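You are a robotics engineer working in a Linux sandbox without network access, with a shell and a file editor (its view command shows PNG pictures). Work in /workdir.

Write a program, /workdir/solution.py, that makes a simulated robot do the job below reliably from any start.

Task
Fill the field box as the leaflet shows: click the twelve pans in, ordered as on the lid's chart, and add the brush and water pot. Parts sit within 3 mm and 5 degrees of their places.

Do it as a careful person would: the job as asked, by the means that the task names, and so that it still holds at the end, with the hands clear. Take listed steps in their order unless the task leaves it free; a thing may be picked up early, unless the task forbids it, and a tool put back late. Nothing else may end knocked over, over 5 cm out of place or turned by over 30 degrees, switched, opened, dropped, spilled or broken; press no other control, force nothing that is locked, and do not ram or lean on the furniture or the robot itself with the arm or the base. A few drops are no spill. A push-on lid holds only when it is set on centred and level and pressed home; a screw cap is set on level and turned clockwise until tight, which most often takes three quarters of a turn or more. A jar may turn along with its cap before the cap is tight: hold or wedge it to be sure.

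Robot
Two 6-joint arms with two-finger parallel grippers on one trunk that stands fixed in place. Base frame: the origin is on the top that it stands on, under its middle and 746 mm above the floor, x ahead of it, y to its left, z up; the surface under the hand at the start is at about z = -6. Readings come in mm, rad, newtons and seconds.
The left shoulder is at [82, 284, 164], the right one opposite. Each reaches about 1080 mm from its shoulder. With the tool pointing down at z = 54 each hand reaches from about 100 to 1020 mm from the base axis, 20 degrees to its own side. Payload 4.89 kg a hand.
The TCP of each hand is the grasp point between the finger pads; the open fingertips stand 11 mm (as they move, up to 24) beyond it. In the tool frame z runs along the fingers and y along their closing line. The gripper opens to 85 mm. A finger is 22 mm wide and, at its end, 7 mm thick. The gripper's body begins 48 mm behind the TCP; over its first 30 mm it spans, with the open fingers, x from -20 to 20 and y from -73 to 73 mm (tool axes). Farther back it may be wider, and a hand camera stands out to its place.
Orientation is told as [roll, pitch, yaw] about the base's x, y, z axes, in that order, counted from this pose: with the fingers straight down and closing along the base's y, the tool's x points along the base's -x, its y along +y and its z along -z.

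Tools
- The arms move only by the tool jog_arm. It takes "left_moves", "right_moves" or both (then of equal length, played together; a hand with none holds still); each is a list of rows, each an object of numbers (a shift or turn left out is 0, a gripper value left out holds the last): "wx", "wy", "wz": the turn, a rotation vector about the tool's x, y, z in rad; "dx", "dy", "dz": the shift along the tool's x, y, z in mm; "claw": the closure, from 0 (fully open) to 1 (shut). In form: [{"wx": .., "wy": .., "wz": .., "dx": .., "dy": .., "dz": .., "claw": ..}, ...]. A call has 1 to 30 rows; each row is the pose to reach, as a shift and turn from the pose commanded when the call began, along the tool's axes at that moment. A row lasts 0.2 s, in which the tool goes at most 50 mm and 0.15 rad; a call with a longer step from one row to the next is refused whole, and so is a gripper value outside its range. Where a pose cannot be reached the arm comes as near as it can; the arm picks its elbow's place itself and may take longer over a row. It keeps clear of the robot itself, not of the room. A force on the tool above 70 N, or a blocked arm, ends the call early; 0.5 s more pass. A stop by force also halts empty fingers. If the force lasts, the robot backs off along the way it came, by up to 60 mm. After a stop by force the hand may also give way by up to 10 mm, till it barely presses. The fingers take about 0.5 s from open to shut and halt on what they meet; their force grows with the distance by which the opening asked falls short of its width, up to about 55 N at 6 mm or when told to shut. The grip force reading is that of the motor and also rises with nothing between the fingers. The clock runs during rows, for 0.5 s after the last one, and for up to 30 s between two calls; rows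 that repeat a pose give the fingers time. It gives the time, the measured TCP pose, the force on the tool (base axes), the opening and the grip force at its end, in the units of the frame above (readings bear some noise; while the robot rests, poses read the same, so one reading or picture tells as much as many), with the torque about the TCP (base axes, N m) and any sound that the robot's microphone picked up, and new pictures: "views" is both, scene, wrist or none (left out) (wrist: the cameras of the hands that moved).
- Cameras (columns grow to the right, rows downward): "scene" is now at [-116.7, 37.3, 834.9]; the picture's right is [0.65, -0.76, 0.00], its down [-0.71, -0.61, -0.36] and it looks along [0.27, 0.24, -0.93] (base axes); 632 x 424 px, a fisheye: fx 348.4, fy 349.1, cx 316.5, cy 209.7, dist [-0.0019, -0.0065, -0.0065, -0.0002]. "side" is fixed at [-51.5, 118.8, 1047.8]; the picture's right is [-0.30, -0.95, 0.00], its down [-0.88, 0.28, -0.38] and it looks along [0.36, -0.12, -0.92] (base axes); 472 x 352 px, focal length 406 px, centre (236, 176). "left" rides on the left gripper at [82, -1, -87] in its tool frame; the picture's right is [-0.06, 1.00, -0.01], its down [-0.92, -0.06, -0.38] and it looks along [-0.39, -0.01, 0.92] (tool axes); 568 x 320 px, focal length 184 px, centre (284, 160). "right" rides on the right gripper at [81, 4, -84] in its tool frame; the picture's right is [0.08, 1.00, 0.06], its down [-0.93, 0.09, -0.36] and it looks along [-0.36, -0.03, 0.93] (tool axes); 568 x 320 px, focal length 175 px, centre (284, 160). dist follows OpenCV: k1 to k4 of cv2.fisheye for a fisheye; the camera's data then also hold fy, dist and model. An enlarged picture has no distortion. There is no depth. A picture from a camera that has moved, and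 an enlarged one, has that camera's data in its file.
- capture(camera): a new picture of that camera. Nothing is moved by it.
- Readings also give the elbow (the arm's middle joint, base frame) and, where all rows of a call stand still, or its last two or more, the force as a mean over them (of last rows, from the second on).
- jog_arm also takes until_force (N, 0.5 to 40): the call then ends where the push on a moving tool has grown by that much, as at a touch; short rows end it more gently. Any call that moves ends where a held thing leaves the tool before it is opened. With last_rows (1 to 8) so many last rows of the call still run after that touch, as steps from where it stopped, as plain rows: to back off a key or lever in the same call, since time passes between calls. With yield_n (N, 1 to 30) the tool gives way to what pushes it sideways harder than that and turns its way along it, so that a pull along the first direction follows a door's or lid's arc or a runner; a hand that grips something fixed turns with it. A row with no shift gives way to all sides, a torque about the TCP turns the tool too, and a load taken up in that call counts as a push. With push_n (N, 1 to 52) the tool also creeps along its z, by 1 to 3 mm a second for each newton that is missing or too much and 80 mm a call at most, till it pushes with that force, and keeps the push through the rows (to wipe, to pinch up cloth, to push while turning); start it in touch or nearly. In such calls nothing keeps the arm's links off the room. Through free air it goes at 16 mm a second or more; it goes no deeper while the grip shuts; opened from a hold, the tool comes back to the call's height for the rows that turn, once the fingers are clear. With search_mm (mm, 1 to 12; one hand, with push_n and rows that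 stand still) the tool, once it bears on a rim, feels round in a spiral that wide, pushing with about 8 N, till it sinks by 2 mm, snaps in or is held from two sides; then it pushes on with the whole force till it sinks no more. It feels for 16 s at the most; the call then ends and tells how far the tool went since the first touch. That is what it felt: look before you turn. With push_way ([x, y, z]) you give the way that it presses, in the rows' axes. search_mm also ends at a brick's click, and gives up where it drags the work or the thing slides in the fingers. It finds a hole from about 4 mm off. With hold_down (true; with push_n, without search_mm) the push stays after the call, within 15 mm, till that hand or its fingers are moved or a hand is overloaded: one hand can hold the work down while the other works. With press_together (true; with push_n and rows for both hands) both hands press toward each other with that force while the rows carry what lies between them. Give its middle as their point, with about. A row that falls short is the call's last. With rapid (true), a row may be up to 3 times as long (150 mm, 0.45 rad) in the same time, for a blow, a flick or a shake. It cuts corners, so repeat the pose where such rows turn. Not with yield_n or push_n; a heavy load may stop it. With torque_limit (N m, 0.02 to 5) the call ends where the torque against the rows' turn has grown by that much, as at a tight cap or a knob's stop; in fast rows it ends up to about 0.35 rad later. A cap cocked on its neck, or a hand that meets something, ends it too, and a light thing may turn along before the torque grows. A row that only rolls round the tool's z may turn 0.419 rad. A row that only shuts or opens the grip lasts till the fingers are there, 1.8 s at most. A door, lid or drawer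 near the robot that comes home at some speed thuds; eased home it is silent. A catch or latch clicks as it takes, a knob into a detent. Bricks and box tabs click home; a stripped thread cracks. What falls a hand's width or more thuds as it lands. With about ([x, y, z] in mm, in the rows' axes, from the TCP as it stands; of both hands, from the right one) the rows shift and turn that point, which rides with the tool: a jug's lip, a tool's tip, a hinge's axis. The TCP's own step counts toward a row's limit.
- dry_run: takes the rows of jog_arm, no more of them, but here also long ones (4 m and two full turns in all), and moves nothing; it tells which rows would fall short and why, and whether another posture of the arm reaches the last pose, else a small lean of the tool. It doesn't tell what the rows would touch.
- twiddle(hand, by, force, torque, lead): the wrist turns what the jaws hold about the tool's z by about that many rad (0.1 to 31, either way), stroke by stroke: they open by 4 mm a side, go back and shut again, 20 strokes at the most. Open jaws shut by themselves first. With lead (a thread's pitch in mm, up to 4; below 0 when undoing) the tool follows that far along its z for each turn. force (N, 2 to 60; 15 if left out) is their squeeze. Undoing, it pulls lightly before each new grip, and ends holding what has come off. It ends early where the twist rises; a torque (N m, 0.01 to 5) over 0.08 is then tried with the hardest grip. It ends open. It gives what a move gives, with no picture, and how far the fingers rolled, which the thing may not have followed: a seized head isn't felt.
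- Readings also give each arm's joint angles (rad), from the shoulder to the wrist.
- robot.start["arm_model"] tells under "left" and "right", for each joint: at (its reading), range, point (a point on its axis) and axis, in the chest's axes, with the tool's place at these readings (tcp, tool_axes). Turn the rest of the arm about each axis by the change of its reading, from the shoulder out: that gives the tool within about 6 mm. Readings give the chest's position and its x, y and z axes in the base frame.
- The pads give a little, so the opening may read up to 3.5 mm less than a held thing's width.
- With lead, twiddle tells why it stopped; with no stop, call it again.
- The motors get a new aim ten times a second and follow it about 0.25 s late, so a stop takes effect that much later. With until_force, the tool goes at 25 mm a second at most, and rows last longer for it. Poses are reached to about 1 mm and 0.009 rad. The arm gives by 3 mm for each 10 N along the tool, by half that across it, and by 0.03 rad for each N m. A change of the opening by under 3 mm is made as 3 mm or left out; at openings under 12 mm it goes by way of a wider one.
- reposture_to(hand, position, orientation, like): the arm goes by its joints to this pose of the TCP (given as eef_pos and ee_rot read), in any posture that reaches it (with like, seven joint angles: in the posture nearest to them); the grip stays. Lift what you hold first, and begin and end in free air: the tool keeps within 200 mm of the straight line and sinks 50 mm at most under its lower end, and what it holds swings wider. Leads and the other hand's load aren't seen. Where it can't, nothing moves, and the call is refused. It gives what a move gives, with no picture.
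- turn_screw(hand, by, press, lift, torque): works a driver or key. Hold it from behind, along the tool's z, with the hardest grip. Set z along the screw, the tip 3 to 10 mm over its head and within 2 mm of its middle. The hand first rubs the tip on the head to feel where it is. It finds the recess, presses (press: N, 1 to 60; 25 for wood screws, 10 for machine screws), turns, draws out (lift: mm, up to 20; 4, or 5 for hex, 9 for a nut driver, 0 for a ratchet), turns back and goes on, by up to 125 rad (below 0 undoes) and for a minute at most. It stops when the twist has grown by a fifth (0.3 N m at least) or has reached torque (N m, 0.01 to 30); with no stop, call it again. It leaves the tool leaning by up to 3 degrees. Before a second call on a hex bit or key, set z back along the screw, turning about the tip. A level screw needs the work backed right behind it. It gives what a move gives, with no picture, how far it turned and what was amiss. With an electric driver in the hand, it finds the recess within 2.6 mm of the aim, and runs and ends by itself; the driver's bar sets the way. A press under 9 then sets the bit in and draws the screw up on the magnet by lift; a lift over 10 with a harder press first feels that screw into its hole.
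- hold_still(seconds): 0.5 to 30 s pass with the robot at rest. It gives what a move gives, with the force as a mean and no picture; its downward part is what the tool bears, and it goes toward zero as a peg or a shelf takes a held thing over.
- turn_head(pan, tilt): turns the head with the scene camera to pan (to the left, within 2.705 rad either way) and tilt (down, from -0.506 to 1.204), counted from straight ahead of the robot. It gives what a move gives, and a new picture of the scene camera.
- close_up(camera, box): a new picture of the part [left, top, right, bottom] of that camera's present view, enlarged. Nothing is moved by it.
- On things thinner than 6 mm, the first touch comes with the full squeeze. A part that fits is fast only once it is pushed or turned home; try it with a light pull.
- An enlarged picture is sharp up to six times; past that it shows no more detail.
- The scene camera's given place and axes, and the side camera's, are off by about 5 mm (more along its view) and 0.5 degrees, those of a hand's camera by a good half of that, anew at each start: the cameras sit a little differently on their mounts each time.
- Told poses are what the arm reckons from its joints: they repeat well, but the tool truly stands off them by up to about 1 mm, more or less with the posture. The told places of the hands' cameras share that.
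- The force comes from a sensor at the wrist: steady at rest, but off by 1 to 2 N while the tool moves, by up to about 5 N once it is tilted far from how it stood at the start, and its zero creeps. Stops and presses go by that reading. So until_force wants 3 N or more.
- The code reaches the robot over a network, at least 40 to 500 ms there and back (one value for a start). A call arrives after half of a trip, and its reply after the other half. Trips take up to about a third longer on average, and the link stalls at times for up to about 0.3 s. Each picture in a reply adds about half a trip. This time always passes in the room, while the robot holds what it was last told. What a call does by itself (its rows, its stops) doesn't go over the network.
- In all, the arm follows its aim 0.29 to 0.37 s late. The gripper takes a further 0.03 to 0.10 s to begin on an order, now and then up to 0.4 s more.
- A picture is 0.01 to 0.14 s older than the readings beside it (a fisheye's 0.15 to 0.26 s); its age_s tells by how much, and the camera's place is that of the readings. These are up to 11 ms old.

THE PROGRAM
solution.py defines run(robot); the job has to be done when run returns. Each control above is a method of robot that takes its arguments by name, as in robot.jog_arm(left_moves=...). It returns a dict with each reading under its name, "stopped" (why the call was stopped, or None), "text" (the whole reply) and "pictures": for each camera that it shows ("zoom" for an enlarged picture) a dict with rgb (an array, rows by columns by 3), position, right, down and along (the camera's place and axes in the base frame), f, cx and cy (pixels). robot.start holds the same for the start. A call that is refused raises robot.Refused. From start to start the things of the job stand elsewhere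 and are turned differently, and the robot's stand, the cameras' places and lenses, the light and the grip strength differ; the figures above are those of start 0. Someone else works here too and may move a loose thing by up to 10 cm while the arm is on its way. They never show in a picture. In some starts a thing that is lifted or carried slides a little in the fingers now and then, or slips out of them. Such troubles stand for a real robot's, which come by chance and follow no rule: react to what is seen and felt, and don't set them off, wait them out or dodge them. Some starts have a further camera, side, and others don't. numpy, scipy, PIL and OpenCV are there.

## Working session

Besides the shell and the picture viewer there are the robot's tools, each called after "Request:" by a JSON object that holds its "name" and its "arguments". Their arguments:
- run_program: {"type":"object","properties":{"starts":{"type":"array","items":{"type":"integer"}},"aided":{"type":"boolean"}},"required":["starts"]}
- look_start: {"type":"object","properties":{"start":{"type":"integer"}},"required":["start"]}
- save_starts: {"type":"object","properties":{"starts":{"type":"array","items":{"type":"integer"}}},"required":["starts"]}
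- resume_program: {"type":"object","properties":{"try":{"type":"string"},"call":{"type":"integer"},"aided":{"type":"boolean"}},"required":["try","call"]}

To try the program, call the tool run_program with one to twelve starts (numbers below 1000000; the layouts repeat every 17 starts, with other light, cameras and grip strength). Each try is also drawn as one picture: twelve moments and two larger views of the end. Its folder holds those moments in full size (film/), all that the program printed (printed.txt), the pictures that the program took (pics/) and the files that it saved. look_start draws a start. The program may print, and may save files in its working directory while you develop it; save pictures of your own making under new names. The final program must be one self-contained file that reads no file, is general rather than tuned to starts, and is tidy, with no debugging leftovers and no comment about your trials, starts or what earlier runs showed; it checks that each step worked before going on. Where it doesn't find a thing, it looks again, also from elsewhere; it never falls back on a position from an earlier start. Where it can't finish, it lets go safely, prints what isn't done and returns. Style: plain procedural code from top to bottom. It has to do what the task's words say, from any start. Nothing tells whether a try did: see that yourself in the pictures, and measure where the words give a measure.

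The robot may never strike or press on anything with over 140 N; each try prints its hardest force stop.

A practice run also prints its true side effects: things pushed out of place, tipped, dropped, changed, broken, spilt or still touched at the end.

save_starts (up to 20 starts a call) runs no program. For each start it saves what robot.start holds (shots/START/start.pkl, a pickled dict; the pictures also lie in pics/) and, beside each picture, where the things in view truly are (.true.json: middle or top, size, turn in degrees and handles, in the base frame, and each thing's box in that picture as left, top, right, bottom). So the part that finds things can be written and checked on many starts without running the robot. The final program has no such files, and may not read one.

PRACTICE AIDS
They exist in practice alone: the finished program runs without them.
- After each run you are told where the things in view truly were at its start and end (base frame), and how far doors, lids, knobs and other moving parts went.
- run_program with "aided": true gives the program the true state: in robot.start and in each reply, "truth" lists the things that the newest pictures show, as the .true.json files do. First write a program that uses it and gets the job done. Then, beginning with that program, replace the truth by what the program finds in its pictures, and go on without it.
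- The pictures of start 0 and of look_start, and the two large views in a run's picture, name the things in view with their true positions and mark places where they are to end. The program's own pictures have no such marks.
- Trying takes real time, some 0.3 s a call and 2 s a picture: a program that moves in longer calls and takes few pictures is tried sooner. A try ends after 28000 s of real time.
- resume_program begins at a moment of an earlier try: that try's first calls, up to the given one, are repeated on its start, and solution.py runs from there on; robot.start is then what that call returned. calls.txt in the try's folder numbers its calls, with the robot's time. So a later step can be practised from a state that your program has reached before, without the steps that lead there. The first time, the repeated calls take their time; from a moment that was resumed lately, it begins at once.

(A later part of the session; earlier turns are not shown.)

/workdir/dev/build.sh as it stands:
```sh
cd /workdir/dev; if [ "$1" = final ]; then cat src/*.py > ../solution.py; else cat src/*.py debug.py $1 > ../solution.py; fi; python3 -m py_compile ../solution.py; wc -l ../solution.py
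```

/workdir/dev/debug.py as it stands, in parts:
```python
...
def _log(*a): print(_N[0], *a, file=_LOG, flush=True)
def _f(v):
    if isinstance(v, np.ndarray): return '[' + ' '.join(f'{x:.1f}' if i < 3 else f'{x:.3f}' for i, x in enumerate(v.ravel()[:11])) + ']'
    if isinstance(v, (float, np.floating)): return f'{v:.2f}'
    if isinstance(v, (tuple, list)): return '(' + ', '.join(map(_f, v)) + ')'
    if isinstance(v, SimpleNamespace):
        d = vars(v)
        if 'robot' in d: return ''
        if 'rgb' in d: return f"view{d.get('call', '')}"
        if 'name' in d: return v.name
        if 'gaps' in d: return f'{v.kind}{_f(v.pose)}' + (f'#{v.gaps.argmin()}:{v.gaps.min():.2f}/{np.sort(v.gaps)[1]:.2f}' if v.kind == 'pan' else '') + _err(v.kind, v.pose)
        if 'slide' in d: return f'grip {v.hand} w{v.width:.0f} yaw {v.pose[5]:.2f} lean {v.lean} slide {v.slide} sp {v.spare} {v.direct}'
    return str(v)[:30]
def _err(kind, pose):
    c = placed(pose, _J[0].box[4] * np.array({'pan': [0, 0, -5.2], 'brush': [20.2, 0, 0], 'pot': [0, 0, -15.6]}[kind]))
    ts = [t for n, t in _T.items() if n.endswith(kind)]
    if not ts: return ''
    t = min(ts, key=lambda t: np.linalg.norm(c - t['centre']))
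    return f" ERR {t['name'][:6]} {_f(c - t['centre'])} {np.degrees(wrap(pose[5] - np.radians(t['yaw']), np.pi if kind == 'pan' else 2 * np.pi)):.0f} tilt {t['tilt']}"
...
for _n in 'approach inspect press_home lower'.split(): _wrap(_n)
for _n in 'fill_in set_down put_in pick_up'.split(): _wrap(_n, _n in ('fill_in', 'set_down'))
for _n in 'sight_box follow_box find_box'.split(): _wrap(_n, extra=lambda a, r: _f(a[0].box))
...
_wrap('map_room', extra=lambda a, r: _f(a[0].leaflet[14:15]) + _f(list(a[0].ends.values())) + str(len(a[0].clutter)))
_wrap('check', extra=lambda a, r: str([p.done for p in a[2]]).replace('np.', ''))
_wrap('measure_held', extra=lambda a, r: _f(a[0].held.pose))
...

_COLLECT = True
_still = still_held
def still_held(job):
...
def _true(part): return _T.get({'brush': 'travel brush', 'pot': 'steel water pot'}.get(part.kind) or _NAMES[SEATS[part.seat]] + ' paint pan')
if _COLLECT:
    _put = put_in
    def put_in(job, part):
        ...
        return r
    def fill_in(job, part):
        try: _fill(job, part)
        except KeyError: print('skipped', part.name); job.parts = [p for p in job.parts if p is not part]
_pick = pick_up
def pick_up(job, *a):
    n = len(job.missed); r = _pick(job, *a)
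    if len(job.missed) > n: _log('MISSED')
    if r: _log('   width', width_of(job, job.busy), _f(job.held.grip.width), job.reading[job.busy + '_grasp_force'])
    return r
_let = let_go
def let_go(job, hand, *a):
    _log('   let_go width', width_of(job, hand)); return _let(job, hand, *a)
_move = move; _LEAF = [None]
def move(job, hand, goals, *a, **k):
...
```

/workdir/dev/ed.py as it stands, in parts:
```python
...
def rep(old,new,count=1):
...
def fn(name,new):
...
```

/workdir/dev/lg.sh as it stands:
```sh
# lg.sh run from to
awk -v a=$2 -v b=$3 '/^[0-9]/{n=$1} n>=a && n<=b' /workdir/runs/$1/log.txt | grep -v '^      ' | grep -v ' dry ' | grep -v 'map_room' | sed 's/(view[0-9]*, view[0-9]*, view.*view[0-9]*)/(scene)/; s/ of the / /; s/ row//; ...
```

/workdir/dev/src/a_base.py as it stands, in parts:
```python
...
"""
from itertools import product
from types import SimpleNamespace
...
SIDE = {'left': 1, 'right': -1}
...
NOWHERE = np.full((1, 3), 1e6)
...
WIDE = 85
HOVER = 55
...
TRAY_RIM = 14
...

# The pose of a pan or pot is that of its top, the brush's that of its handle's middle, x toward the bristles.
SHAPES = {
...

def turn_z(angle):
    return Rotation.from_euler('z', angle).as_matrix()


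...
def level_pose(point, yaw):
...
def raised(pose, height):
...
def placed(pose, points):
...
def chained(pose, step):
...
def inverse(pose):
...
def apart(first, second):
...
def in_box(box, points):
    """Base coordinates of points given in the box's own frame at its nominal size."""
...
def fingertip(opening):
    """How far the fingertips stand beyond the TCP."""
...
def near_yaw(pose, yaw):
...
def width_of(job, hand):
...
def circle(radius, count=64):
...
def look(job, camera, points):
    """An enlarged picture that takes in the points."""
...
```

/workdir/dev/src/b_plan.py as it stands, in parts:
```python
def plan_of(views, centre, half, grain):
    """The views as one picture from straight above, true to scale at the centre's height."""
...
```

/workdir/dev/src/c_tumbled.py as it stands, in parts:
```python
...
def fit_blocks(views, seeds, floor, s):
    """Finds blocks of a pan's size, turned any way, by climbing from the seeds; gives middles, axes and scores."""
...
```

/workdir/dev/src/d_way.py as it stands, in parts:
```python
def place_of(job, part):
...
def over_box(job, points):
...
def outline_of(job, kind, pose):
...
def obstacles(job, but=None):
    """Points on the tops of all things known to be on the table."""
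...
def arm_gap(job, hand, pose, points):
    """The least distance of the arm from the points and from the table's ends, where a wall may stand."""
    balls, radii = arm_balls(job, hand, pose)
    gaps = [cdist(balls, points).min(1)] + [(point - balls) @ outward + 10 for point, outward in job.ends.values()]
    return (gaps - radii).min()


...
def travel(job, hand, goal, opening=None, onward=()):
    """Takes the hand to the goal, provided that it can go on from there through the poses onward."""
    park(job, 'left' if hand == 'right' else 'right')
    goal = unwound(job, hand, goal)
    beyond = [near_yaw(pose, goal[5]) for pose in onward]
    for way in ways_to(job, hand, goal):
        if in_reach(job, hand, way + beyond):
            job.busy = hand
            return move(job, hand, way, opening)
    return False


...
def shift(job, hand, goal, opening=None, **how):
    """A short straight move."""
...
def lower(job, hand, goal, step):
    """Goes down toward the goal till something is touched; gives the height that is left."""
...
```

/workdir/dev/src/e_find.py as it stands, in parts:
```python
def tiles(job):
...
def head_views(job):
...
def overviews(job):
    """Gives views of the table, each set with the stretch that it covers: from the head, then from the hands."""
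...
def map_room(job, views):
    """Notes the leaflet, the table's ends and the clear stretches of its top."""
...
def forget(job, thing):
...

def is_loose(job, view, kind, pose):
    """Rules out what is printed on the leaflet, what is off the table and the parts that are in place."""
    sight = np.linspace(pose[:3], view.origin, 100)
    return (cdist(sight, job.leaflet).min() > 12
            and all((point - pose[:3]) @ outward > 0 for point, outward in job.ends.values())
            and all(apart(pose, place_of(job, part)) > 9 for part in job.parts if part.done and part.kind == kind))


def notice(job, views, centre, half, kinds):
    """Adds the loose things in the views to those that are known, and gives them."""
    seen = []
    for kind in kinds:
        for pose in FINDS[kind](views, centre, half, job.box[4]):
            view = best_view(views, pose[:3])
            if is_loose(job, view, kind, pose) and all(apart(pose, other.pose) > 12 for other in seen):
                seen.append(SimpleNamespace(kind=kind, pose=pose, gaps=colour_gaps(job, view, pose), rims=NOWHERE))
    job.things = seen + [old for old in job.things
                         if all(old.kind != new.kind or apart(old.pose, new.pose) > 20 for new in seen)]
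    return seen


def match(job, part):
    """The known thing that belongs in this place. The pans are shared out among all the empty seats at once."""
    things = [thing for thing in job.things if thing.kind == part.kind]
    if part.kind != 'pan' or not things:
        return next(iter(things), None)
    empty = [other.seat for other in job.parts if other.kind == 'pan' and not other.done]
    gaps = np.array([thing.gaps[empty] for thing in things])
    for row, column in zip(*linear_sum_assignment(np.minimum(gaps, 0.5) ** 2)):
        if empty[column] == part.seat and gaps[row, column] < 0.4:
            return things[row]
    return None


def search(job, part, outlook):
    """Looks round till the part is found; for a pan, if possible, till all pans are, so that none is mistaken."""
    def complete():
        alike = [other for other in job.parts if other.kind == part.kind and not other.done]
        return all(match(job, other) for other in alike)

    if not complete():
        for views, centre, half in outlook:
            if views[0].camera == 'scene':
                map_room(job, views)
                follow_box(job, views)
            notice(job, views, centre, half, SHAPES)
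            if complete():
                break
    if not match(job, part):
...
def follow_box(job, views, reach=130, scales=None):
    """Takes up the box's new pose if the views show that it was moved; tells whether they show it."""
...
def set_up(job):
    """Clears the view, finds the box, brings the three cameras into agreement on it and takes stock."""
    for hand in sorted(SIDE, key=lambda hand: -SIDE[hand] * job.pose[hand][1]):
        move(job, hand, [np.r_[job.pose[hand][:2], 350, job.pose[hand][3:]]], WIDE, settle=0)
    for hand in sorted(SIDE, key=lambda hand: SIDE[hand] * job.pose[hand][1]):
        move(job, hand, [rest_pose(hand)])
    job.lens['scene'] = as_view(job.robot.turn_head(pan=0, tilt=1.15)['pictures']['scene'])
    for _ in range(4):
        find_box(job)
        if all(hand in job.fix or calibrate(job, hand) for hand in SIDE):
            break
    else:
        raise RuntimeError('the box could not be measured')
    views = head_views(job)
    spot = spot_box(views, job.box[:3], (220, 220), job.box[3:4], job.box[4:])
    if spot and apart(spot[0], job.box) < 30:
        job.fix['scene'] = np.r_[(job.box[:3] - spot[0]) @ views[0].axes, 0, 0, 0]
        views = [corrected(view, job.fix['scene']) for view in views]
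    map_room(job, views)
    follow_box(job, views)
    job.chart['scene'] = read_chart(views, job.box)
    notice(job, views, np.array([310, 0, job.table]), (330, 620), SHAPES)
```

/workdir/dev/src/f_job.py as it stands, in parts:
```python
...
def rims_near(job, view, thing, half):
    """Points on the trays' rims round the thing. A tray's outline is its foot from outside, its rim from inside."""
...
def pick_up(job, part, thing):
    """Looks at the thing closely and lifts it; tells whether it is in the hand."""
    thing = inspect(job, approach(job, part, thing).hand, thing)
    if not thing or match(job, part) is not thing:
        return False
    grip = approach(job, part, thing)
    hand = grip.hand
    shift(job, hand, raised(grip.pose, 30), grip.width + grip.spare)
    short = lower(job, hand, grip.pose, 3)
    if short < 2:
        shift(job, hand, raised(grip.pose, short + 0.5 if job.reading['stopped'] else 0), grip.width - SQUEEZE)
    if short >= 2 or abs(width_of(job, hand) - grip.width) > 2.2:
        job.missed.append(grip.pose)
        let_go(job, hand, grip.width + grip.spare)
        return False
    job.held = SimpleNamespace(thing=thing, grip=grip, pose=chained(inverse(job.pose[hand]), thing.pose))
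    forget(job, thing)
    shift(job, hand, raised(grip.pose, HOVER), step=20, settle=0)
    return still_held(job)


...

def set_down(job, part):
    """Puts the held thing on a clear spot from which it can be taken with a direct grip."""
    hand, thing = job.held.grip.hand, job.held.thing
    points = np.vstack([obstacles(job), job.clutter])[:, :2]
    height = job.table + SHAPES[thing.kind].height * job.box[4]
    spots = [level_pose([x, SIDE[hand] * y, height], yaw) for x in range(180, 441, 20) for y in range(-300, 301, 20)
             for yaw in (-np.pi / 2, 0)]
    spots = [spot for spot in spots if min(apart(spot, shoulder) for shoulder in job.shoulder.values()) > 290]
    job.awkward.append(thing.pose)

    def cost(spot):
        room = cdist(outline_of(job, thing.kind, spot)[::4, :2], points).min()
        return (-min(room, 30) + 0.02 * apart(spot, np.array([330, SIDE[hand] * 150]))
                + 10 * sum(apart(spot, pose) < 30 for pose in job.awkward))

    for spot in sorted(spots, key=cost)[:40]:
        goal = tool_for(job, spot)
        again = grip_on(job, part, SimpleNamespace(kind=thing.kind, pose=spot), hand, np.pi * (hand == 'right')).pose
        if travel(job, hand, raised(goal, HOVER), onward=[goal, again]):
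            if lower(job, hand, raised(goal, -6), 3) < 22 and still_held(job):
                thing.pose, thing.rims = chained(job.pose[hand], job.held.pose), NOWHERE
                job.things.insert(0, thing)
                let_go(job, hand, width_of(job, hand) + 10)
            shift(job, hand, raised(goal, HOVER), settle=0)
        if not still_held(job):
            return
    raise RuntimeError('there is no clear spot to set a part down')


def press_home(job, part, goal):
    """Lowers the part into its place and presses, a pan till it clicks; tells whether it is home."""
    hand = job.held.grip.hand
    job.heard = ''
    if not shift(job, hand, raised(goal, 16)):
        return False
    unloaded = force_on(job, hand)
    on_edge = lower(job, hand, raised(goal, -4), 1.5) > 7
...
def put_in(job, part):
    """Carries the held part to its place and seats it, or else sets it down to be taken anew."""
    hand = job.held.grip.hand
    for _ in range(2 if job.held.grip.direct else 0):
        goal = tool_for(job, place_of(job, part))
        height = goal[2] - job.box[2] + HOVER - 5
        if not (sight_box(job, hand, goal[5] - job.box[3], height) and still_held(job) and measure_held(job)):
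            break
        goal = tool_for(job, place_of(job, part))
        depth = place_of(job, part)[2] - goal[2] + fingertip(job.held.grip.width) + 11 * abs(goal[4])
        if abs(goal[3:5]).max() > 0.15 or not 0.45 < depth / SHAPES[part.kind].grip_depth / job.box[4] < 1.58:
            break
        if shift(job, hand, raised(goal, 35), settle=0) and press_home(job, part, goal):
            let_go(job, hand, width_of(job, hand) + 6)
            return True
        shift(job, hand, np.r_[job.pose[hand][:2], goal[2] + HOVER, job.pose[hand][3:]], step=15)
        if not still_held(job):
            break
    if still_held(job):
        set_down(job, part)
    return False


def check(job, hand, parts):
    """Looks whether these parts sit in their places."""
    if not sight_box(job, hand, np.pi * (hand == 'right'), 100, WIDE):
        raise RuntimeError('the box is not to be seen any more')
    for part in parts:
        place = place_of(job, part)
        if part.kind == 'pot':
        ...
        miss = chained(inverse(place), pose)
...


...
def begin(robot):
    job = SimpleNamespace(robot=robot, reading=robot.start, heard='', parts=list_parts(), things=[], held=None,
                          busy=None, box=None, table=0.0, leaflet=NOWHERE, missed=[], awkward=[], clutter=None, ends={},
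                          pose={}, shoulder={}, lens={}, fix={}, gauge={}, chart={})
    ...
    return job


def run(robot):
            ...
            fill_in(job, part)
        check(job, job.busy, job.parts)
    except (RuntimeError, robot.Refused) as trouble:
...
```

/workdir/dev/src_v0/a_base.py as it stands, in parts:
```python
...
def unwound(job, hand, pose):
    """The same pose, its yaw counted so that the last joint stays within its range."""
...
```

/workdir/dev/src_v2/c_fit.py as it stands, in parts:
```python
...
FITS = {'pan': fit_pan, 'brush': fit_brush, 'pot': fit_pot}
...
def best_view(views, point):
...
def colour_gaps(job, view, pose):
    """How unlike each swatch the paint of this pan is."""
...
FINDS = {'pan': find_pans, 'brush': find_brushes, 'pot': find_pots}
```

View /workdir/dev/a.png

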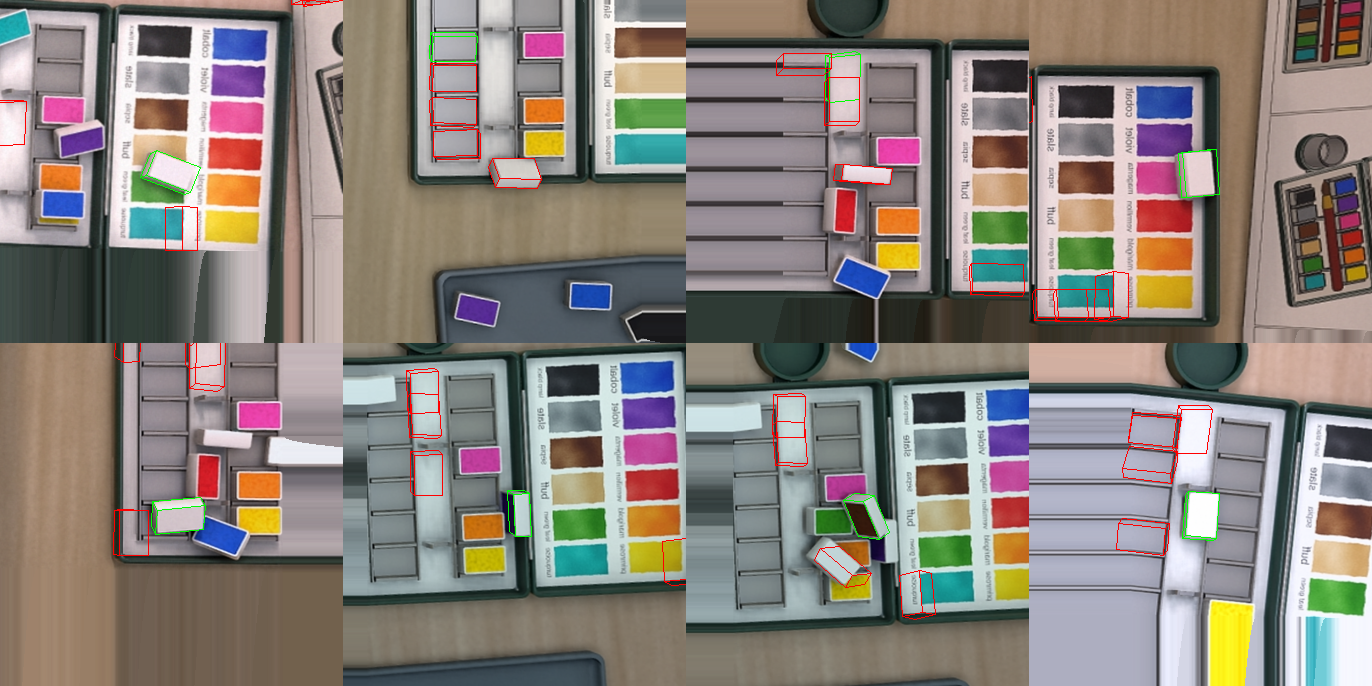

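```bash
cd /workdir/dev; cat > e7.py <<'E'
from ed import *
import re
s=open('src/a_base.py').read()
a=s.index("# The pose of a pan or pot"); b=s.index("def turn_z")
s=s[:a]+'''# A thing's pose is that of its top; the brush's is that of its handle's middle, with x toward the bristles.
# A pan that has tumbled shows its back, a flank or an end, and is rolled on about its y till the paint is up.
Shape = namedtuple('Shape', 'ends width height grip_depth turns slides')
SHAPES = {
    'pan': Shape((-9.5, 9.5), 30, 10.4, 5.2, 4, (0, 5, -5)),
    'brush': Shape((-56.2, 96.6), 11.4, 5.7, 3, 2, (0, 45, -45)),
    'pot': Shape((-21, 21), 42, 32.6, 14, 8, (0,)),
    'back': Shape((-9.5, 9.5), 30, 10.4, 6.5, 4, (0, 5, -5, 11, -11)),
    'flank': Shape((-5.2, 5.2), 30, 19, 7.5, 4, (0, 5, -5, 10, -10)),
    'end': Shape((-5.2, 5.2), 19, 30, 10, 4, (0, 5, -5)),
}
UPRIGHT = ('pan', 'brush', 'pot')
ROLLED = {'back': 'flank', 'flank': 'back', 'end': 'back'}
ROLL = 1.3


'''+s[b:]
s=s.replace("from itertools","from collections import namedtuple\nfrom itertools")
open('src/a_base.py','w').write(s)

open('src/c_tumbled.py','a').write('''

def as_tumbled(middle, turn, yaw, s):
    """The block as a thing. Of the two ways in which its x may point, it takes the one nearer to the yaw."""
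    up = abs(turn[2]).argmax()
    kind, across = (('flank', 2), ('end', 2), ('back', 0))[up]
    z = turn[:, up] * np.sign(turn[2, up])
    x = turn[:, across] * np.sign(turn[:, across] @ turn_z(yaw)[:, 0])
    angles = Rotation.from_matrix(np.c_[x, np.cross(z, x), z]).as_euler('xyz')
    return SimpleNamespace(kind=kind, pose=np.r_[middle + z * s * SHAPES[kind].height / 2, angles], rims=NOWHERE)
''')
rep("""    gaps = [cdist(balls, points).min(1)] + [(point - balls) @ outward + 10 for point, outward in job.ends.values()]
""","""    gaps = [cdist(balls, points).min(1), balls[:, 2] - job.table - TRAY_RIM]
    gaps += [(point - balls) @ outward + 10 for point, outward in job.ends.values()]
""")
rep("from the points and from the table's ends,","from the points, from the table and from its ends,")
fn('is_loose','''
def on_table(job, view, point):
    """Rules out what is printed on the leaflet and what lies beyond the table's ends."""
    return (cdist(np.linspace(point, view.origin, 100), job.leaflet).min() > 12
            and all((end - point) @ outward > 0 for end, outward in job.ends.values()))


def is_in_place(job, thing):
    return any(part.done and part.kind == thing.kind and apart(thing.pose, place_of(job, part)) < 9
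               and (part.kind != 'pan' or thing.gaps[part.seat] < thing.gaps.min() + 0.15) for part in job.parts)


def doubts_on(job, thing):
    """How often a close look found no such thing there."""
    return sum(apart(thing.pose, other.pose) < 15 and (other.kind == thing.kind or {other.kind, thing.kind} < {*ROLLED})
               for other in job.doubts)
''')
fn('notice','''
def notice(job, views, centre, half, kinds):
    """Adds the loose things in the views to those that are known, and gives them."""
    seen = []
    for kind in kinds:
        for pose in FINDS[kind](views, centre, half, job.box[4]):
            view = best_view(views, pose[:3])
            thing = SimpleNamespace(kind=kind, pose=pose, gaps=colour_gaps(job, view, pose), rims=NOWHERE)
            if (on_table(job, view, pose[:3]) and not is_in_place(job, thing) and doubts_on(job, thing) < 2
                    and all(apart(pose, other.pose) > 12 for other in seen)):
                seen.append(thing)
    job.things = seen + [old for old in job.things
                         if all(old.kind != new.kind or apart(old.pose, new.pose) > 20 for new in seen)]
    return seen


def tumbled_pans(job, views, seeds, yaw):
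    """The blocks round the seeds that are none of the known pans, each with its score, the best first."""
    s = job.box[4]
    known = [thing.pose for thing in job.things if thing.kind != 'brush']
    known += [place_of(job, part) for part in job.parts if part.done]
    known = np.vstack([NOWHERE] + [placed(pose, [0, 0, -5]) for pose in known])
    floor = job.table + 4 * over_box(job, seeds).all()
    return [(as_tumbled(middle, turn, yaw, s), score) for middle, turn, score in zip(*fit_blocks(views, seeds, floor, s))
            if cdist([middle], known).min() > 8 and cdist([middle[:2]], seeds[:, :2]).min() < 5]


def notice_tumbled(job, views):
    """Looks for a tumbled pan where the head's views have changed, and adds it to the known things."""
    found = []
    for view, earlier, tile in zip(views, job.earlier.views, tiles(job)):
        now, then = (plan_of([one], tile + [0, 0, 14], (175, 165), 3.0) for one in (view, earlier))
        change = np.log((now.rgb + 25) / (then.rgb + 25))
        change = abs(change - np.median(change, (0, 1))).max(-1)
        seeds = now.points[cv2.blur(np.minimum(change, 0.3), (4, 4)) > 0.09]
        if len(seeds):
            found += [(thing, score - 0.1 * doubts_on(job, thing))
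                      for thing, score in tumbled_pans(job, [view], seeds, 0) if on_table(job, view, thing.pose[:3])]
    thing, score = max(found, key=lambda pair: pair[1], default=(None, 0))
    if score > 0.27:
        job.things.append(thing)
    return score > 0.27
''')
fn('search','''
def wanted(job, part):
    """The known thing that belongs in this place, or else a tumbled pan, which may turn out to."""
    return match(job, part) or next((thing for thing in job.things if thing.kind in ROLLED and part.kind == 'pan'), None)


def search(job, part):
    """Looks round till the part is found. A pan must be plainly of the right colour, or all the others be found too."""
    def found():
        thing = wanted(job, part)
        return thing and (thing.kind != 'pan' or thing.gaps[part.seat] < min(np.sort(thing.gaps)[1] - 0.1, 0.15)
                          or all(match(job, other) for other in job.parts if other.kind == 'pan' and not other.done))

    if not found():
        for views, centre, half in overviews(job):
            if views[0].camera == 'scene':
                map_room(job, views)
                follow_box(job, views)
            notice(job, views, centre, half, UPRIGHT)
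            if views[0].camera == 'scene' and part.kind == 'pan' and not wanted(job, part):
                notice_tumbled(job, views)
            if found():
                break
    if not wanted(job, part):
        raise RuntimeError(f'the {part.name} is nowhere to be seen')
    return wanted(job, part)
''')
rep("""        job.things.append(thing)
    return score > 0.27""","""        job.things.append(thing)""")
rep("(330, 620), SHAPES)","(330, 620), UPRIGHT)\n    job.earlier = SimpleNamespace(views=views, box=job.box)")
fn('grip_on','''
def grip_on(job, part, thing, hand, turn, lean, slide, spare):
    """One way to take the thing. It is direct if, so held, it can go into the box or, if it has tumbled, be rolled."""
    shape, s = SHAPES[thing.kind], job.box[4]
    crosswise = thing.kind != 'pot' and abs(np.sin(turn)) > 0.5
    width = s * (np.ptp(shape.ends) if crosswise else shape.width)
    along = slide - 13 * lean
    if thing.kind in ROLLED:
        direct = turn == 0 and lean < 0 and slide == -5 and np.hypot(*thing.pose[3:5]) < 0.3
    else:
        direct = not (crosswise or lean or slide)
        along += direct * part.off_centre * (SIDE[hand] if thing.kind == 'pan' else np.cos(turn))
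    depth = shape.grip_depth * s - 9 * abs(lean)
    tips = chained(chained(thing.pose, level_pose([0, 0, 0], turn)), np.array([along, 0, -depth, 0, lean, 0]))
    pose = chained(tips, level_pose([0, 0, fingertip(width)], 0))
    return SimpleNamespace(hand=hand, pose=pose, width=width, direct=direct, lean=lean, slide=slide, spare=spare)
''')
fn('inspect','''
def ground_under(job, thing):
    """Points on the table, the tray or the box's floor round the thing."""
    foot = chained(thing.pose, level_pose([0, 0, -SHAPES[thing.kind].height * job.box[4]], 0))
    height = min(outline_of(job, thing.kind, foot)[:, 2].min(), job.box[2])
    return np.r_[foot[:2], height] + np.array(list(product(range(-30, 31, 3), range(-30, 31, 3), [0])))


def measure_upright(job, views, thing):
    sight = views[-1].origin - thing.pose[:3]
    slack = [5, 5, 10, 0.3 * (thing.kind == 'pan'), 0.3, 0.2]
    fits = [FITS[thing.kind](views, thing.pose + level_pose(sight * up / sight[2], 0), slack, job.box[4])
            for up in (0, 8, 16)]
    thing.pose, quality = max(fits, key=lambda fit: fit[1])
    if quality < 0.55:
        forget(job, thing)
        return None
    return thing


def measure_tumbled(job, hand, views, thing):
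    """Takes more views from all round, and fits a block to them."""
    yaw = job.pose[hand][5]
    for turn in (1.6, 3.1, -1.6):
        stand = level_pose(thing.pose[:3] + [0, 0, HOVER + 20], yaw + turn)
        if arm_gap(job, hand, stand, job.leaflet) > 10 and travel(job, hand, stand):
            views = views + [look(job, hand, thing.pose[:3] + circle(70))]
    seeds = np.r_[thing.pose[:2], job.table] + np.array(list(product(*[range(-12, 13, 4)] * 2, range(6, 27, 5))))
    for found, score in tumbled_pans(job, views, seeds, thing.pose[5]):
        if score > 0.2:
            job.things.append(found)
            return found
    return None


def inspect(job, hand, thing):
    """Measures the thing under the hand from two sides or more; gives None if it is not there."""
    above, views = job.pose[hand], []
    half = 110 if thing.kind == 'brush' else 70
    stands = [chained(above, level_pose([0, aside, 0], 0)) for aside in (-45, 45)]
    for stand in sorted(stands, key=lambda stand: -min(arm_gap(job, hand, stand, job.leaflet), 40) - stand[2]):
        if travel(job, hand, stand):
            views.append(look(job, hand, thing.pose[:3] + circle(half)))
            break
    travel(job, hand, above)
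    views.append(look(job, hand, thing.pose[:3] + circle(half)))
    forget(job, thing)
    kind, reach = ('pan', 18) if thing.kind in ROLLED else (thing.kind, 30)
    seen = notice(job, views[-1:], np.r_[thing.pose[:2], job.table], (half, half), [kind])
    found = min(seen, key=lambda other: apart(other.pose, thing.pose), default=None)
    if found and apart(found.pose, thing.pose) < reach:
        found = measure_upright(job, views, found)
    else:
        found = measure_tumbled(job, hand, views, thing) if thing.kind in ROLLED else None
    if not found:
        job.doubts.append(thing)
        return None
    if found.kind != 'brush' and np.hypot(*found.pose[3:5]) < 0.13:
        found.pose[3:5] = 0
    found.rims = np.vstack([rims_near(job, views[-1], found, half - 25), ground_under(job, found)])
    return found
''')
rep("if not thing or match(job, part) is not thing:","if not thing or wanted(job, part) is not thing:")
rep("shift(job, hand, raised(grip.pose, 30), grip.width","shift(job, hand, chained(grip.pose, level_pose([0, 0, 30], 0)), grip.width")
rep("beyond = [near_yaw(pose, goal[5]) for pose in onward]","beyond = [unwound(job, hand, pose) for pose in onward]")
fn('set_down','''
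def set_down(job, part):
    """Puts the held thing on a clear spot where a direct grip can take it, and rolls it on if it has tumbled."""
    hand, thing = job.held.grip.hand, job.held.thing
    shape, points = SHAPES[thing.kind], obstacles(job)
    clutter = np.vstack([points, job.clutter])[:, :2]
    roll = ROLL * (thing.kind in ROLLED and job.held.grip.direct)
    height = job.table + job.box[4] * (shape.height * np.cos(roll) + shape.ends[1] * np.sin(roll))
    job.awkward.append(thing.pose)
    options = []
    for x, y, yaw in product(range(180, 441, 20), range(-300, 301, 20), np.arange(4) * np.pi / 2):
        spot = level_pose([x, y, height], yaw)
        if min(apart(spot, shoulder) for shoulder in job.shoulder.values()) < 290 or over_box(job, spot[:3]):
            continue
        goal = chained(spot + [0, 0, 0, 0, roll, 0], inverse(job.held.pose))
        there = SimpleNamespace(kind=thing.kind, pose=spot)
        again = grip_on(job, part, there, hand, 0, -0.35 * (thing.kind in ROLLED), 0, 0).pose
        room = cdist(outline_of(job, thing.kind, spot)[::4, :2], clutter).min()
        arm_room = min(arm_gap(job, hand, pose, points) for pose in (goal, again))
        swing = abs(unwound(job, hand, goal)[5] - job.pose[hand][5])
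        cost = (max(30 - room, 0) + max(15 - arm_room, 0) + 0.02 * np.hypot(x - 330, y - SIDE[hand] * 150)
                + 0.5 * swing + 5 * sum(apart(spot, pose) < 30 for pose in job.awkward))
        options.append((cost, yaw, goal, again))
    for _, yaw, goal, again in sorted(options, key=lambda option: option[0])[:60]:
        if travel(job, hand, raised(goal, HOVER), onward=[goal, again]):
            if lower(job, hand, raised(goal, -6), 3) < 20 and still_held(job):
                thing.pose, thing.rims = level_pose(placed(job.pose[hand], job.held.pose[:3]), yaw), NOWHERE
                thing.kind = ROLLED[thing.kind] if roll else thing.kind
                job.things.insert(0, thing)
                let_go(job, hand, width_of(job, hand) + 10)
                return
            shift(job, hand, raised(goal, HOVER), settle=0)
        if not still_held(job):
            return
    raise RuntimeError('there is no clear spot to set a part down')
''')
rep("range(2 if job.held.grip.direct else 0)","range(2 if job.held.grip.direct and job.held.thing.kind == part.kind else 0)")
fn('fill_in','''
def fill_in(job, part):
    """Brings the part into its place, however often it has to be looked for and taken anew."""
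    job.missed, job.awkward, job.doubts = [], [], []
    if apart(job.box, job.earlier.box) > 4:
        job.earlier = SimpleNamespace(views=head_views(job), box=job.box)
    for _ in range(25):
        if pick_up(job, part, search(job, part)) and put_in(job, part):
            check(job, [part])
        if part.done:
            return
    raise RuntimeError(f'the {part.name} would not go in')
''')
rep('''def check(job, hand, parts):
    """Looks whether these parts sit in their places."""
''','''def check(job, parts):
    """Looks whether these parts sit in their places."""
    hand = job.busy or 'right'
''')
rep("check(job, job.busy, job.parts)","check(job, job.parts)")
rep("awkward=[], clutter","awkward=[], doubts=[], earlier=None,\n                          clutter")
E
python3 e7.py
python3 - <<'E'
s=open('/workdir/dev/debug.py').read()
a=s.index("if _COLLECT:"); b=s.index("_pick = pick_up")
s=s[:a]+'''_nt = notice_tumbled
def notice_tumbled(job, views):
    t = _time.process_time(); _nt(job, views); _log('notice_tumbled', _f(views[:1]), _f([t for t in job.things if t.kind in ROLLED]), f'({_time.process_time() - t:.0f}s)', 'TRUE', [(n[:5], t['centre'], t['tilt']) for n, t in _T.items() if n.endswith('pan') and t['tilt'] > 8])
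_tp = tumbled_pans
def tumbled_pans(job, views, seeds, yaw):
    r = _tp(job, views, seeds, yaw)
    if r and (r[0][1] > 0.25 or len(views) > 1): _log('   blocks', _f(views), len(seeds), _f(r[0]))
    return r
'''+s[b:]
s=s.replace("_COLLECT = True\n","").replace("if 'gaps' in d:","if 'rims' in d:").replace("for p in a[2]]","for p in a[1]]")
s=s.replace("'pot': [0, 0, -15.6]}","'pot': [0, 0, -15.6], 'back': [0, 0, -5.2], 'flank': [0, 0, -9.5], 'end': [0, 0, -15]}").replace("n.endswith(kind)]","n.endswith('pan' if kind in ROLLED else kind)]")
open('/workdir/dev/debug.py','w').write(s)
E
echo '
_lp = list_parts
def list_parts(): return _lp()[:4]' > x_few.py; sh build.sh x_few.py
```

```text
1416 ../solution.py
```

Request:
{"name": "run_program", "arguments": {"starts": [16], "aided": true}}

```text
start 16: the program ran to its end; ended at 286 s after 202 calls; force stops 0; side effects: none; picture: runs/029_start16/film.png
truly, at the start (base frame, mm): field box middle [294.0, -60.0, 6.0], turned -84.0 degrees; travel brush middle [248.0, 137.0, 12.0], turned -162.0 degrees; steel water pot middle [354.0, -345.0, 20.0], turned 64.0 degrees; primrose paint pan middle [395.0, -152.0, 1.0], turned 44.0 degrees; marigold paint pan middle [288.0, 227.0, 8.0], turned -40.0 degrees; vermilion paint pan middle [407.0, -293.0, 8.0], turned -58.0 degrees; magenta paint pan middle [243.0, 193.0, 8.0], turned -52.0 degrees; violet paint pan middle [361.0, 161.0, 8.0], turned -66.0 degrees; cobalt paint pan middle [331.0, -292.0, 8.0], turned -59.0 degrees; turquoise paint pan middle [405.0, -237.0, 8.0], turned -85.0 degrees; leaf green paint pan middle [327.0, -254.0, 8.0], turned -82.0 degrees; buff paint pan middle [504.0, -232.0, 1.0], turned 21.0 degrees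; sepia paint pan middle [119.0, -36.0, 1.0], turned 122.0 degrees; slate paint pan middle [285.0, 292.0, 8.0], turned 122.0 degrees; lamp black paint pan middle [283.0, 399.0, 1.0], turned 69.0 degrees; field box leaflet middle [622.0, -3.0, 129.0], turned -87.0 degrees
truly, at the end (base frame, mm): field box middle [294.0, -61.0, 6.0], turned -84.0 degrees; travel brush middle [248.0, 137.0, 12.0], turned -162.0 degrees; steel water pot middle [354.0, -345.0, 20.0], turned 64.0 degrees; primrose paint pan middle [316.0, 31.0, 8.0], turned 95.0 degrees; marigold paint pan middle [318.0, 6.0, 8.0], turned -84.0 degrees; vermilion paint pan middle [321.0, -19.0, 8.0], turned 96.0 degrees; magenta paint pan middle [324.0, -43.0, 8.0], turned -84.0 degrees; violet paint pan middle [361.0, 161.0, 8.0], turned -66.0 degrees; cobalt paint pan middle [331.0, -292.0, 8.0], turned -59.0 degrees; turquoise paint pan middle [405.0, -237.0, 8.0], turned -85.0 degrees; leaf green paint pan middle [327.0, -254.0, 8.0], turned -82.0 degrees; buff paint pan middle [504.0, -232.0, 1.0], turned 21.0 degrees; sepia paint pan middle [119.0, -36.0, 1.0], turned 122.0 degrees; slate paint pan middle [285.0, 292.0, 8.0], turned 122.0 degrees; lamp black paint pan middle [283.0, 399.0, 1.0], turned 69.0 degrees
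truly, parts that move: field box lid turns from 0 (shut) to 180 (open) degrees: 180 at the start, 180 to 180 on the way, 180 at the end
The field box is filled.
```

```bash
cd /workdir; python3 dev/sm.py '029*'; sh dev/lg.sh 029_start16 105 300 190 | grep -v 'notice (\|fit pan\|let_go\|put_in\|set_down.*None' | head -70
```

```text
029_start16 200
105 approach grip left w31 yaw -0.69 lean 0 slide 0 sp 10 True 
107 lower left [291.2 224.8 31.0 0 0 -0.694] 3 -> -0.05 
109 pick_up pan 2 back pan[290.7 229.5 9.2 0 0 2.453]#1:0.05/0.31 ERR marigo [2.7 2.5 -59.2] 1 tilt 0 -> True 
109 width 31.5 31.37 19.9
112 sight_box left -0.00 79.92 -> view112 [290.9 -33.8 1.7 -1.468 1.047] 
113 measure_held -> True [-5.2 -0.2 -17.4 -0.002 0.006 -3.138] 
115 jog left [319.3, 1.1, 46.0] [-0.2, -0.1, 0.0] 31.5 
116 jog left [319.1, 1.3, 32.6] [-0.4, 1.1, 0.8] 31.5 touch
116 lower left [319.3 1.0 26.6 -0.002 0.006 -1.471] 1.50 -> 5.98 
117 jog left [319.1, 1.2, 32.6] [-0.5, 3.1, 0.6] 31.5 
118 jog left [319.2, 1.3, 32.5] [-1.2, 2.0, 5.4] 31.5 
119 jog left [319.4, 1.3, 32.3] [-2.2, 2.9, 10.4] 31.5 
120 jog left [318.9, 1.8, 31.5] [-1.4, 2.0, 13.4] 31.5 SNAP 
121 jog left [319.0, 1.8, 31.5] [0.0, 0.8, 0.3] 31.5 
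121 press_home pan 2 back [319.3 1.0 30.6 -0.002 0.006 -1.471] -> True 
126 sight_box left 0.00 100 85 -> view126 [290.8 -34.2 1.7 -1.468 1.047] 
127 check (pan 2 back) -> None [True_] 
127 fill_in pan 2 back -> None 
127 > fill_in pan 4 back
129 approach grip left w31 yaw -0.91 lean 0 slide 0 sp 10 True 
135 inspect pan[243.1 192.6 11.9 0 0 2.229]#2:0.03/0.34 ERR magent [0.1 -0.4 -1.6] -0 tilt 0 
137 approach grip left w31 yaw -0.91 lean 0 slide 0 sp 10 True 
139 lower left [240.7 195.7 30.1 0 0 -0.912] 3 -> 1.17 
140 jog left [240.9, 195.8, 31.2] [1.1, 0.7, 5.4] 31.5 
141 pick_up pan 4 back pan[243.0 192.1 10.7 0 0 2.232]#2:0.19/0.34 ERR magent [1.0 -0.9 -55.7] -0 tilt 0 -> True 
141 width 31.5 31.41 20.6
144 sight_box left -0.01 80.84 -> view144 [291.0 -34.1 1.7 -1.469 1.047] 
145 measure_held -> True [2.4 -0.0 -17.3 -0.001 0.011 -3.139] 
147 jog left [323.0, -41.2, 46.4] [0.2, -0.1, 0.3] 31.5 
148 jog left [323.5, -40.8, 32.4] [-0.2, 1.1, 0.9] 31.5 touch
148 lower left [323.5 -41.0 26.5 -0.001 0.011 -1.471] 1.50 -> 5.86 
149 jog left [323.5, -41.0, 32.4] [-0.4, 3.4, 1.3] 31.5 
150 jog left [323.6, -40.8, 32.3] [-0.8, 2.3, 5.4] 31.5 
151 jog left [323.7, -40.8, 32.1] [-1.7, 3.2, 10.3] 31.5 
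152 jog left [323.4, -40.3, 31.3] [-2.4, 5.1, 12.0] 31.5 SNAP 
153 jog left [323.4, -40.3, 31.3] [-0.4, 2.2, -0.1] 31.5 
153 press_home pan 4 back [323.5 -41.0 30.5 -0.001 0.011 -1.471] -> True 
158 sight_box left 0.00 100 85 -> view158 [290.9 -34.4 1.7 -1.469 1.047] 
159 check (pan 4 back) -> None [True_] 
159 fill_in pan 4 back -> None 
159 > fill_in pan 3 back
163 approach grip right w31 yaw -1.01 lean 0 slide 0 sp 10 True 
169 inspect pan[407.9 -292.8 13.1 0 0 2.127]#3:0.06/0.29 ERR vermil [0.9 0.2 -0.3] -0 tilt 0 
171 approach grip right w31 yaw -1.01 lean 0 slide 0 sp 10 True 
173 lower right [407.9 -292.8 31.4 0 0 -1.014] 3 -> 0.70 
175 pick_up pan 3 back pan[410.8 -293.9 9.4 0 0 2.133]#3:0.04/0.33 ERR turquo [5.8 -56.9 -4.0] 27 tilt 0 -> True 
175 width 31.5 31.41 20.5
179 sight_box right 3.14 80.07 -> view179 [290.9 -33.9 2.5 -1.471 1.046] 
180 measure_held -> True [-1.1 0.1 -17.4 -0.002 -0.011 3.136] 
182 jog right [321.7, -17.4, 48.0] [2.2, 0.2, -0.3] 31.5 
183 jog right [321.0, -17.9, 33.1] [1.5, -0.9, 0.1] 31.5 touch
183 lower right [321.1 -17.6 27.4 -0.002 -0.011 1.676] 1.50 -> 5.68 
184 jog right [321.0, -17.9, 33.1] [1.3, -0.2, -0.1] 31.5 
185 jog right [321.0, -17.8, 32.9] [2.5, -1.5, 4.9] 31.5 
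186 jog right [320.9, -18.3, 32.0] [-0.1, -3.2, 7.9] 31.5 SNAP 
187 jog right [320.9, -18.4, 32.0] [1.8, -0.2, -0.1] 31.5 
187 press_home pan 3 back [321.1 -17.6 31.4 -0.002 -0.011 1.676] -> True 
192 sight_box right 3.14 100 85 -> view192 [290.6 -34.1 2.5 -1.470 1.046] 
193 check (pan 3 back) -> None [True_] 
193 fill_in pan 3 back -> None 
196 sight_box right 3.14 100 85 -> view196 [290.8 -34.0 2.5 -1.470 1.046] 
200 check (pan 1 back, pan 2 of the back row, pan 4 of the back row, pan 3 of the back row) -> None [True_, True_, True_, True_] 
```

```bash
cd /workdir/dev; cat > x_inj.py <<'E'

_rng = np.random.default_rng(); _DROPPED = []; _put2 = put_in
def put_in(job, part):
    if part.name in _DROPPED or part.kind not in _KINDS: return _put2(job, part)
    _DROPPED.append(part.name); h = job.held.grip.hand
    for _ in range(30):
        pose = np.r_[in_box(job.box, [_rng.uniform(-80, 80), _rng.uniform(-55, 55), 80]), 0, _rng.uniform(1.2, 1.6) if part.kind == 'pan' else _rng.uniform(0, 0.3), _rng.uniform(-3.1, 3.1)]
        if arm_gap(job, h, pose, obstacles(job)) > 3 and travel(job, h, raised(pose * [1, 1, 1, 1, 0, 1], 20), onward=[pose]):
            shift(job, h, pose); shift(job, h, pose, WIDE); shift(job, h, raised(pose * [1, 1, 1, 1, 0, 1], 20), 0)
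            _log('INJECT'); still_held(job); return False
    return _put2(job, part)
_KINDS = ('pan',)
E
cat > rec.sh <<'E'
# rec.sh run from to : recovery-related lines only
sh /workdir/dev/lg.sh $1 $2 $3 400 | grep 'approach\|inspect\|tumbled\|blocks\|MISSED\|INJECT\|LOST\|STOP\|> fill_in\|press_home\|check.*False\|lower.* 3 ->\|DRAG' | sed 's/\(tumbled\).*(\([0-9]*s\))/\1 \2/; s/lower \(left\|right\) \[\([^ ]* [^ ]*\) [^]]*\] 3 ->/lower \2 >/; s/view//g; s/approach grip/a/; s/inspect/I/; s/ lean / l/; s/ slide / s/; s/ yaw / /; s/ERR [a-z ]*\[/E[/; s/press_home.*->/press/' | awk '/ a (left|right)/{if(p=="I")print; p="a"; next} {p=$2; print}' | cut -c1-${4:-130}
E
sh build.sh x_inj.py
```

```text
1425 ../solution.py
```

Request:
{"name": "run_program", "arguments": {"starts": [16], "aided": true}}

```text
start 16: the program ran to its end; ended at 1206 s after 873 calls; force stops 0; side effects: field vermilion is still touched; picture: runs/030_start16/film.png
truly, at the start (base frame, mm): field box middle [294.0, -60.0, 6.0], turned -84.0 degrees; travel brush middle [248.0, 137.0, 12.0], turned -162.0 degrees; steel water pot middle [354.0, -345.0, 20.0], turned 64.0 degrees; primrose paint pan middle [395.0, -152.0, 1.0], turned 44.0 degrees; marigold paint pan middle [288.0, 227.0, 8.0], turned -40.0 degrees; vermilion paint pan middle [407.0, -293.0, 8.0], turned -58.0 degrees; magenta paint pan middle [243.0, 193.0, 8.0], turned -52.0 degrees; violet paint pan middle [361.0, 161.0, 8.0], turned -66.0 degrees; cobalt paint pan middle [331.0, -292.0, 8.0], turned -59.0 degrees; turquoise paint pan middle [405.0, -237.0, 8.0], turned -85.0 degrees; leaf green paint pan middle [327.0, -254.0, 8.0], turned -82.0 degrees; buff paint pan middle [504.0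, -232.0, 1.0], turned 21.0 degrees; sepia paint pan middle [119.0, -36.0, 1.0], turned 122.0 degrees; slate paint pan middle [285.0, 292.0, 8.0], turned 122.0 degrees; lamp black paint pan middle [283.0, 399.0, 1.0], turned 69.0 degrees; field box leaflet middle [622.0, -3.0, 129.0], turned -87.0 degrees
truly, at the end (base frame, mm): field box middle [235.0, -59.0, 6.0], turned -87.0 degrees; travel brush middle [248.0, 137.0, 12.0], turned -162.0 degrees; steel water pot middle [354.0, -345.0, 20.0], turned 64.0 degrees; primrose paint pan middle [263.0, 32.0, 8.0], turned 93.0 degrees; marigold paint pan middle [264.0, 7.0, 8.0], turned -87.0 degrees; vermilion paint pan middle [464.0, 280.0, 427.0], turned 180.0 degrees; magenta paint pan middle [266.0, -43.0, 8.0], turned 93.0 degrees; violet paint pan middle [361.0, 161.0, 8.0], turned -66.0 degrees; cobalt paint pan middle [331.0, -292.0, 8.0], turned -59.0 degrees; turquoise paint pan middle [405.0, -237.0, 8.0], turned -85.0 degrees; leaf green paint pan middle [327.0, -254.0, 8.0], turned -82.0 degrees; buff paint pan middle [504.0, -232.0, 1.0], turned 21.0 degrees; sepia paint pan middle [119.0, -36.0, 1.0], turned 122.0 degrees; slate paint pan middle [285.0, 292.0, 8.0], turned 122.0 degrees; lamp black paint pan middle [283.0, 399.0, 1.0], turned 69.0 degrees
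truly, parts that move: field box lid turns from 0 (shut) to 180 (open) degrees: 180 at the start, 180 to 180 on the way, 180 at the end
Stopped: there is no clear spot to set a part down
Not in place: pan 3 of the back row, pan 5 of the back row, pan 6 of the back row, pan 1 of the front row, pan 2 of the front row, pan 4 of the front row, pan 3 of the front row, pan 5 of the front row, pan 6 of the front row, brush, water pot
```

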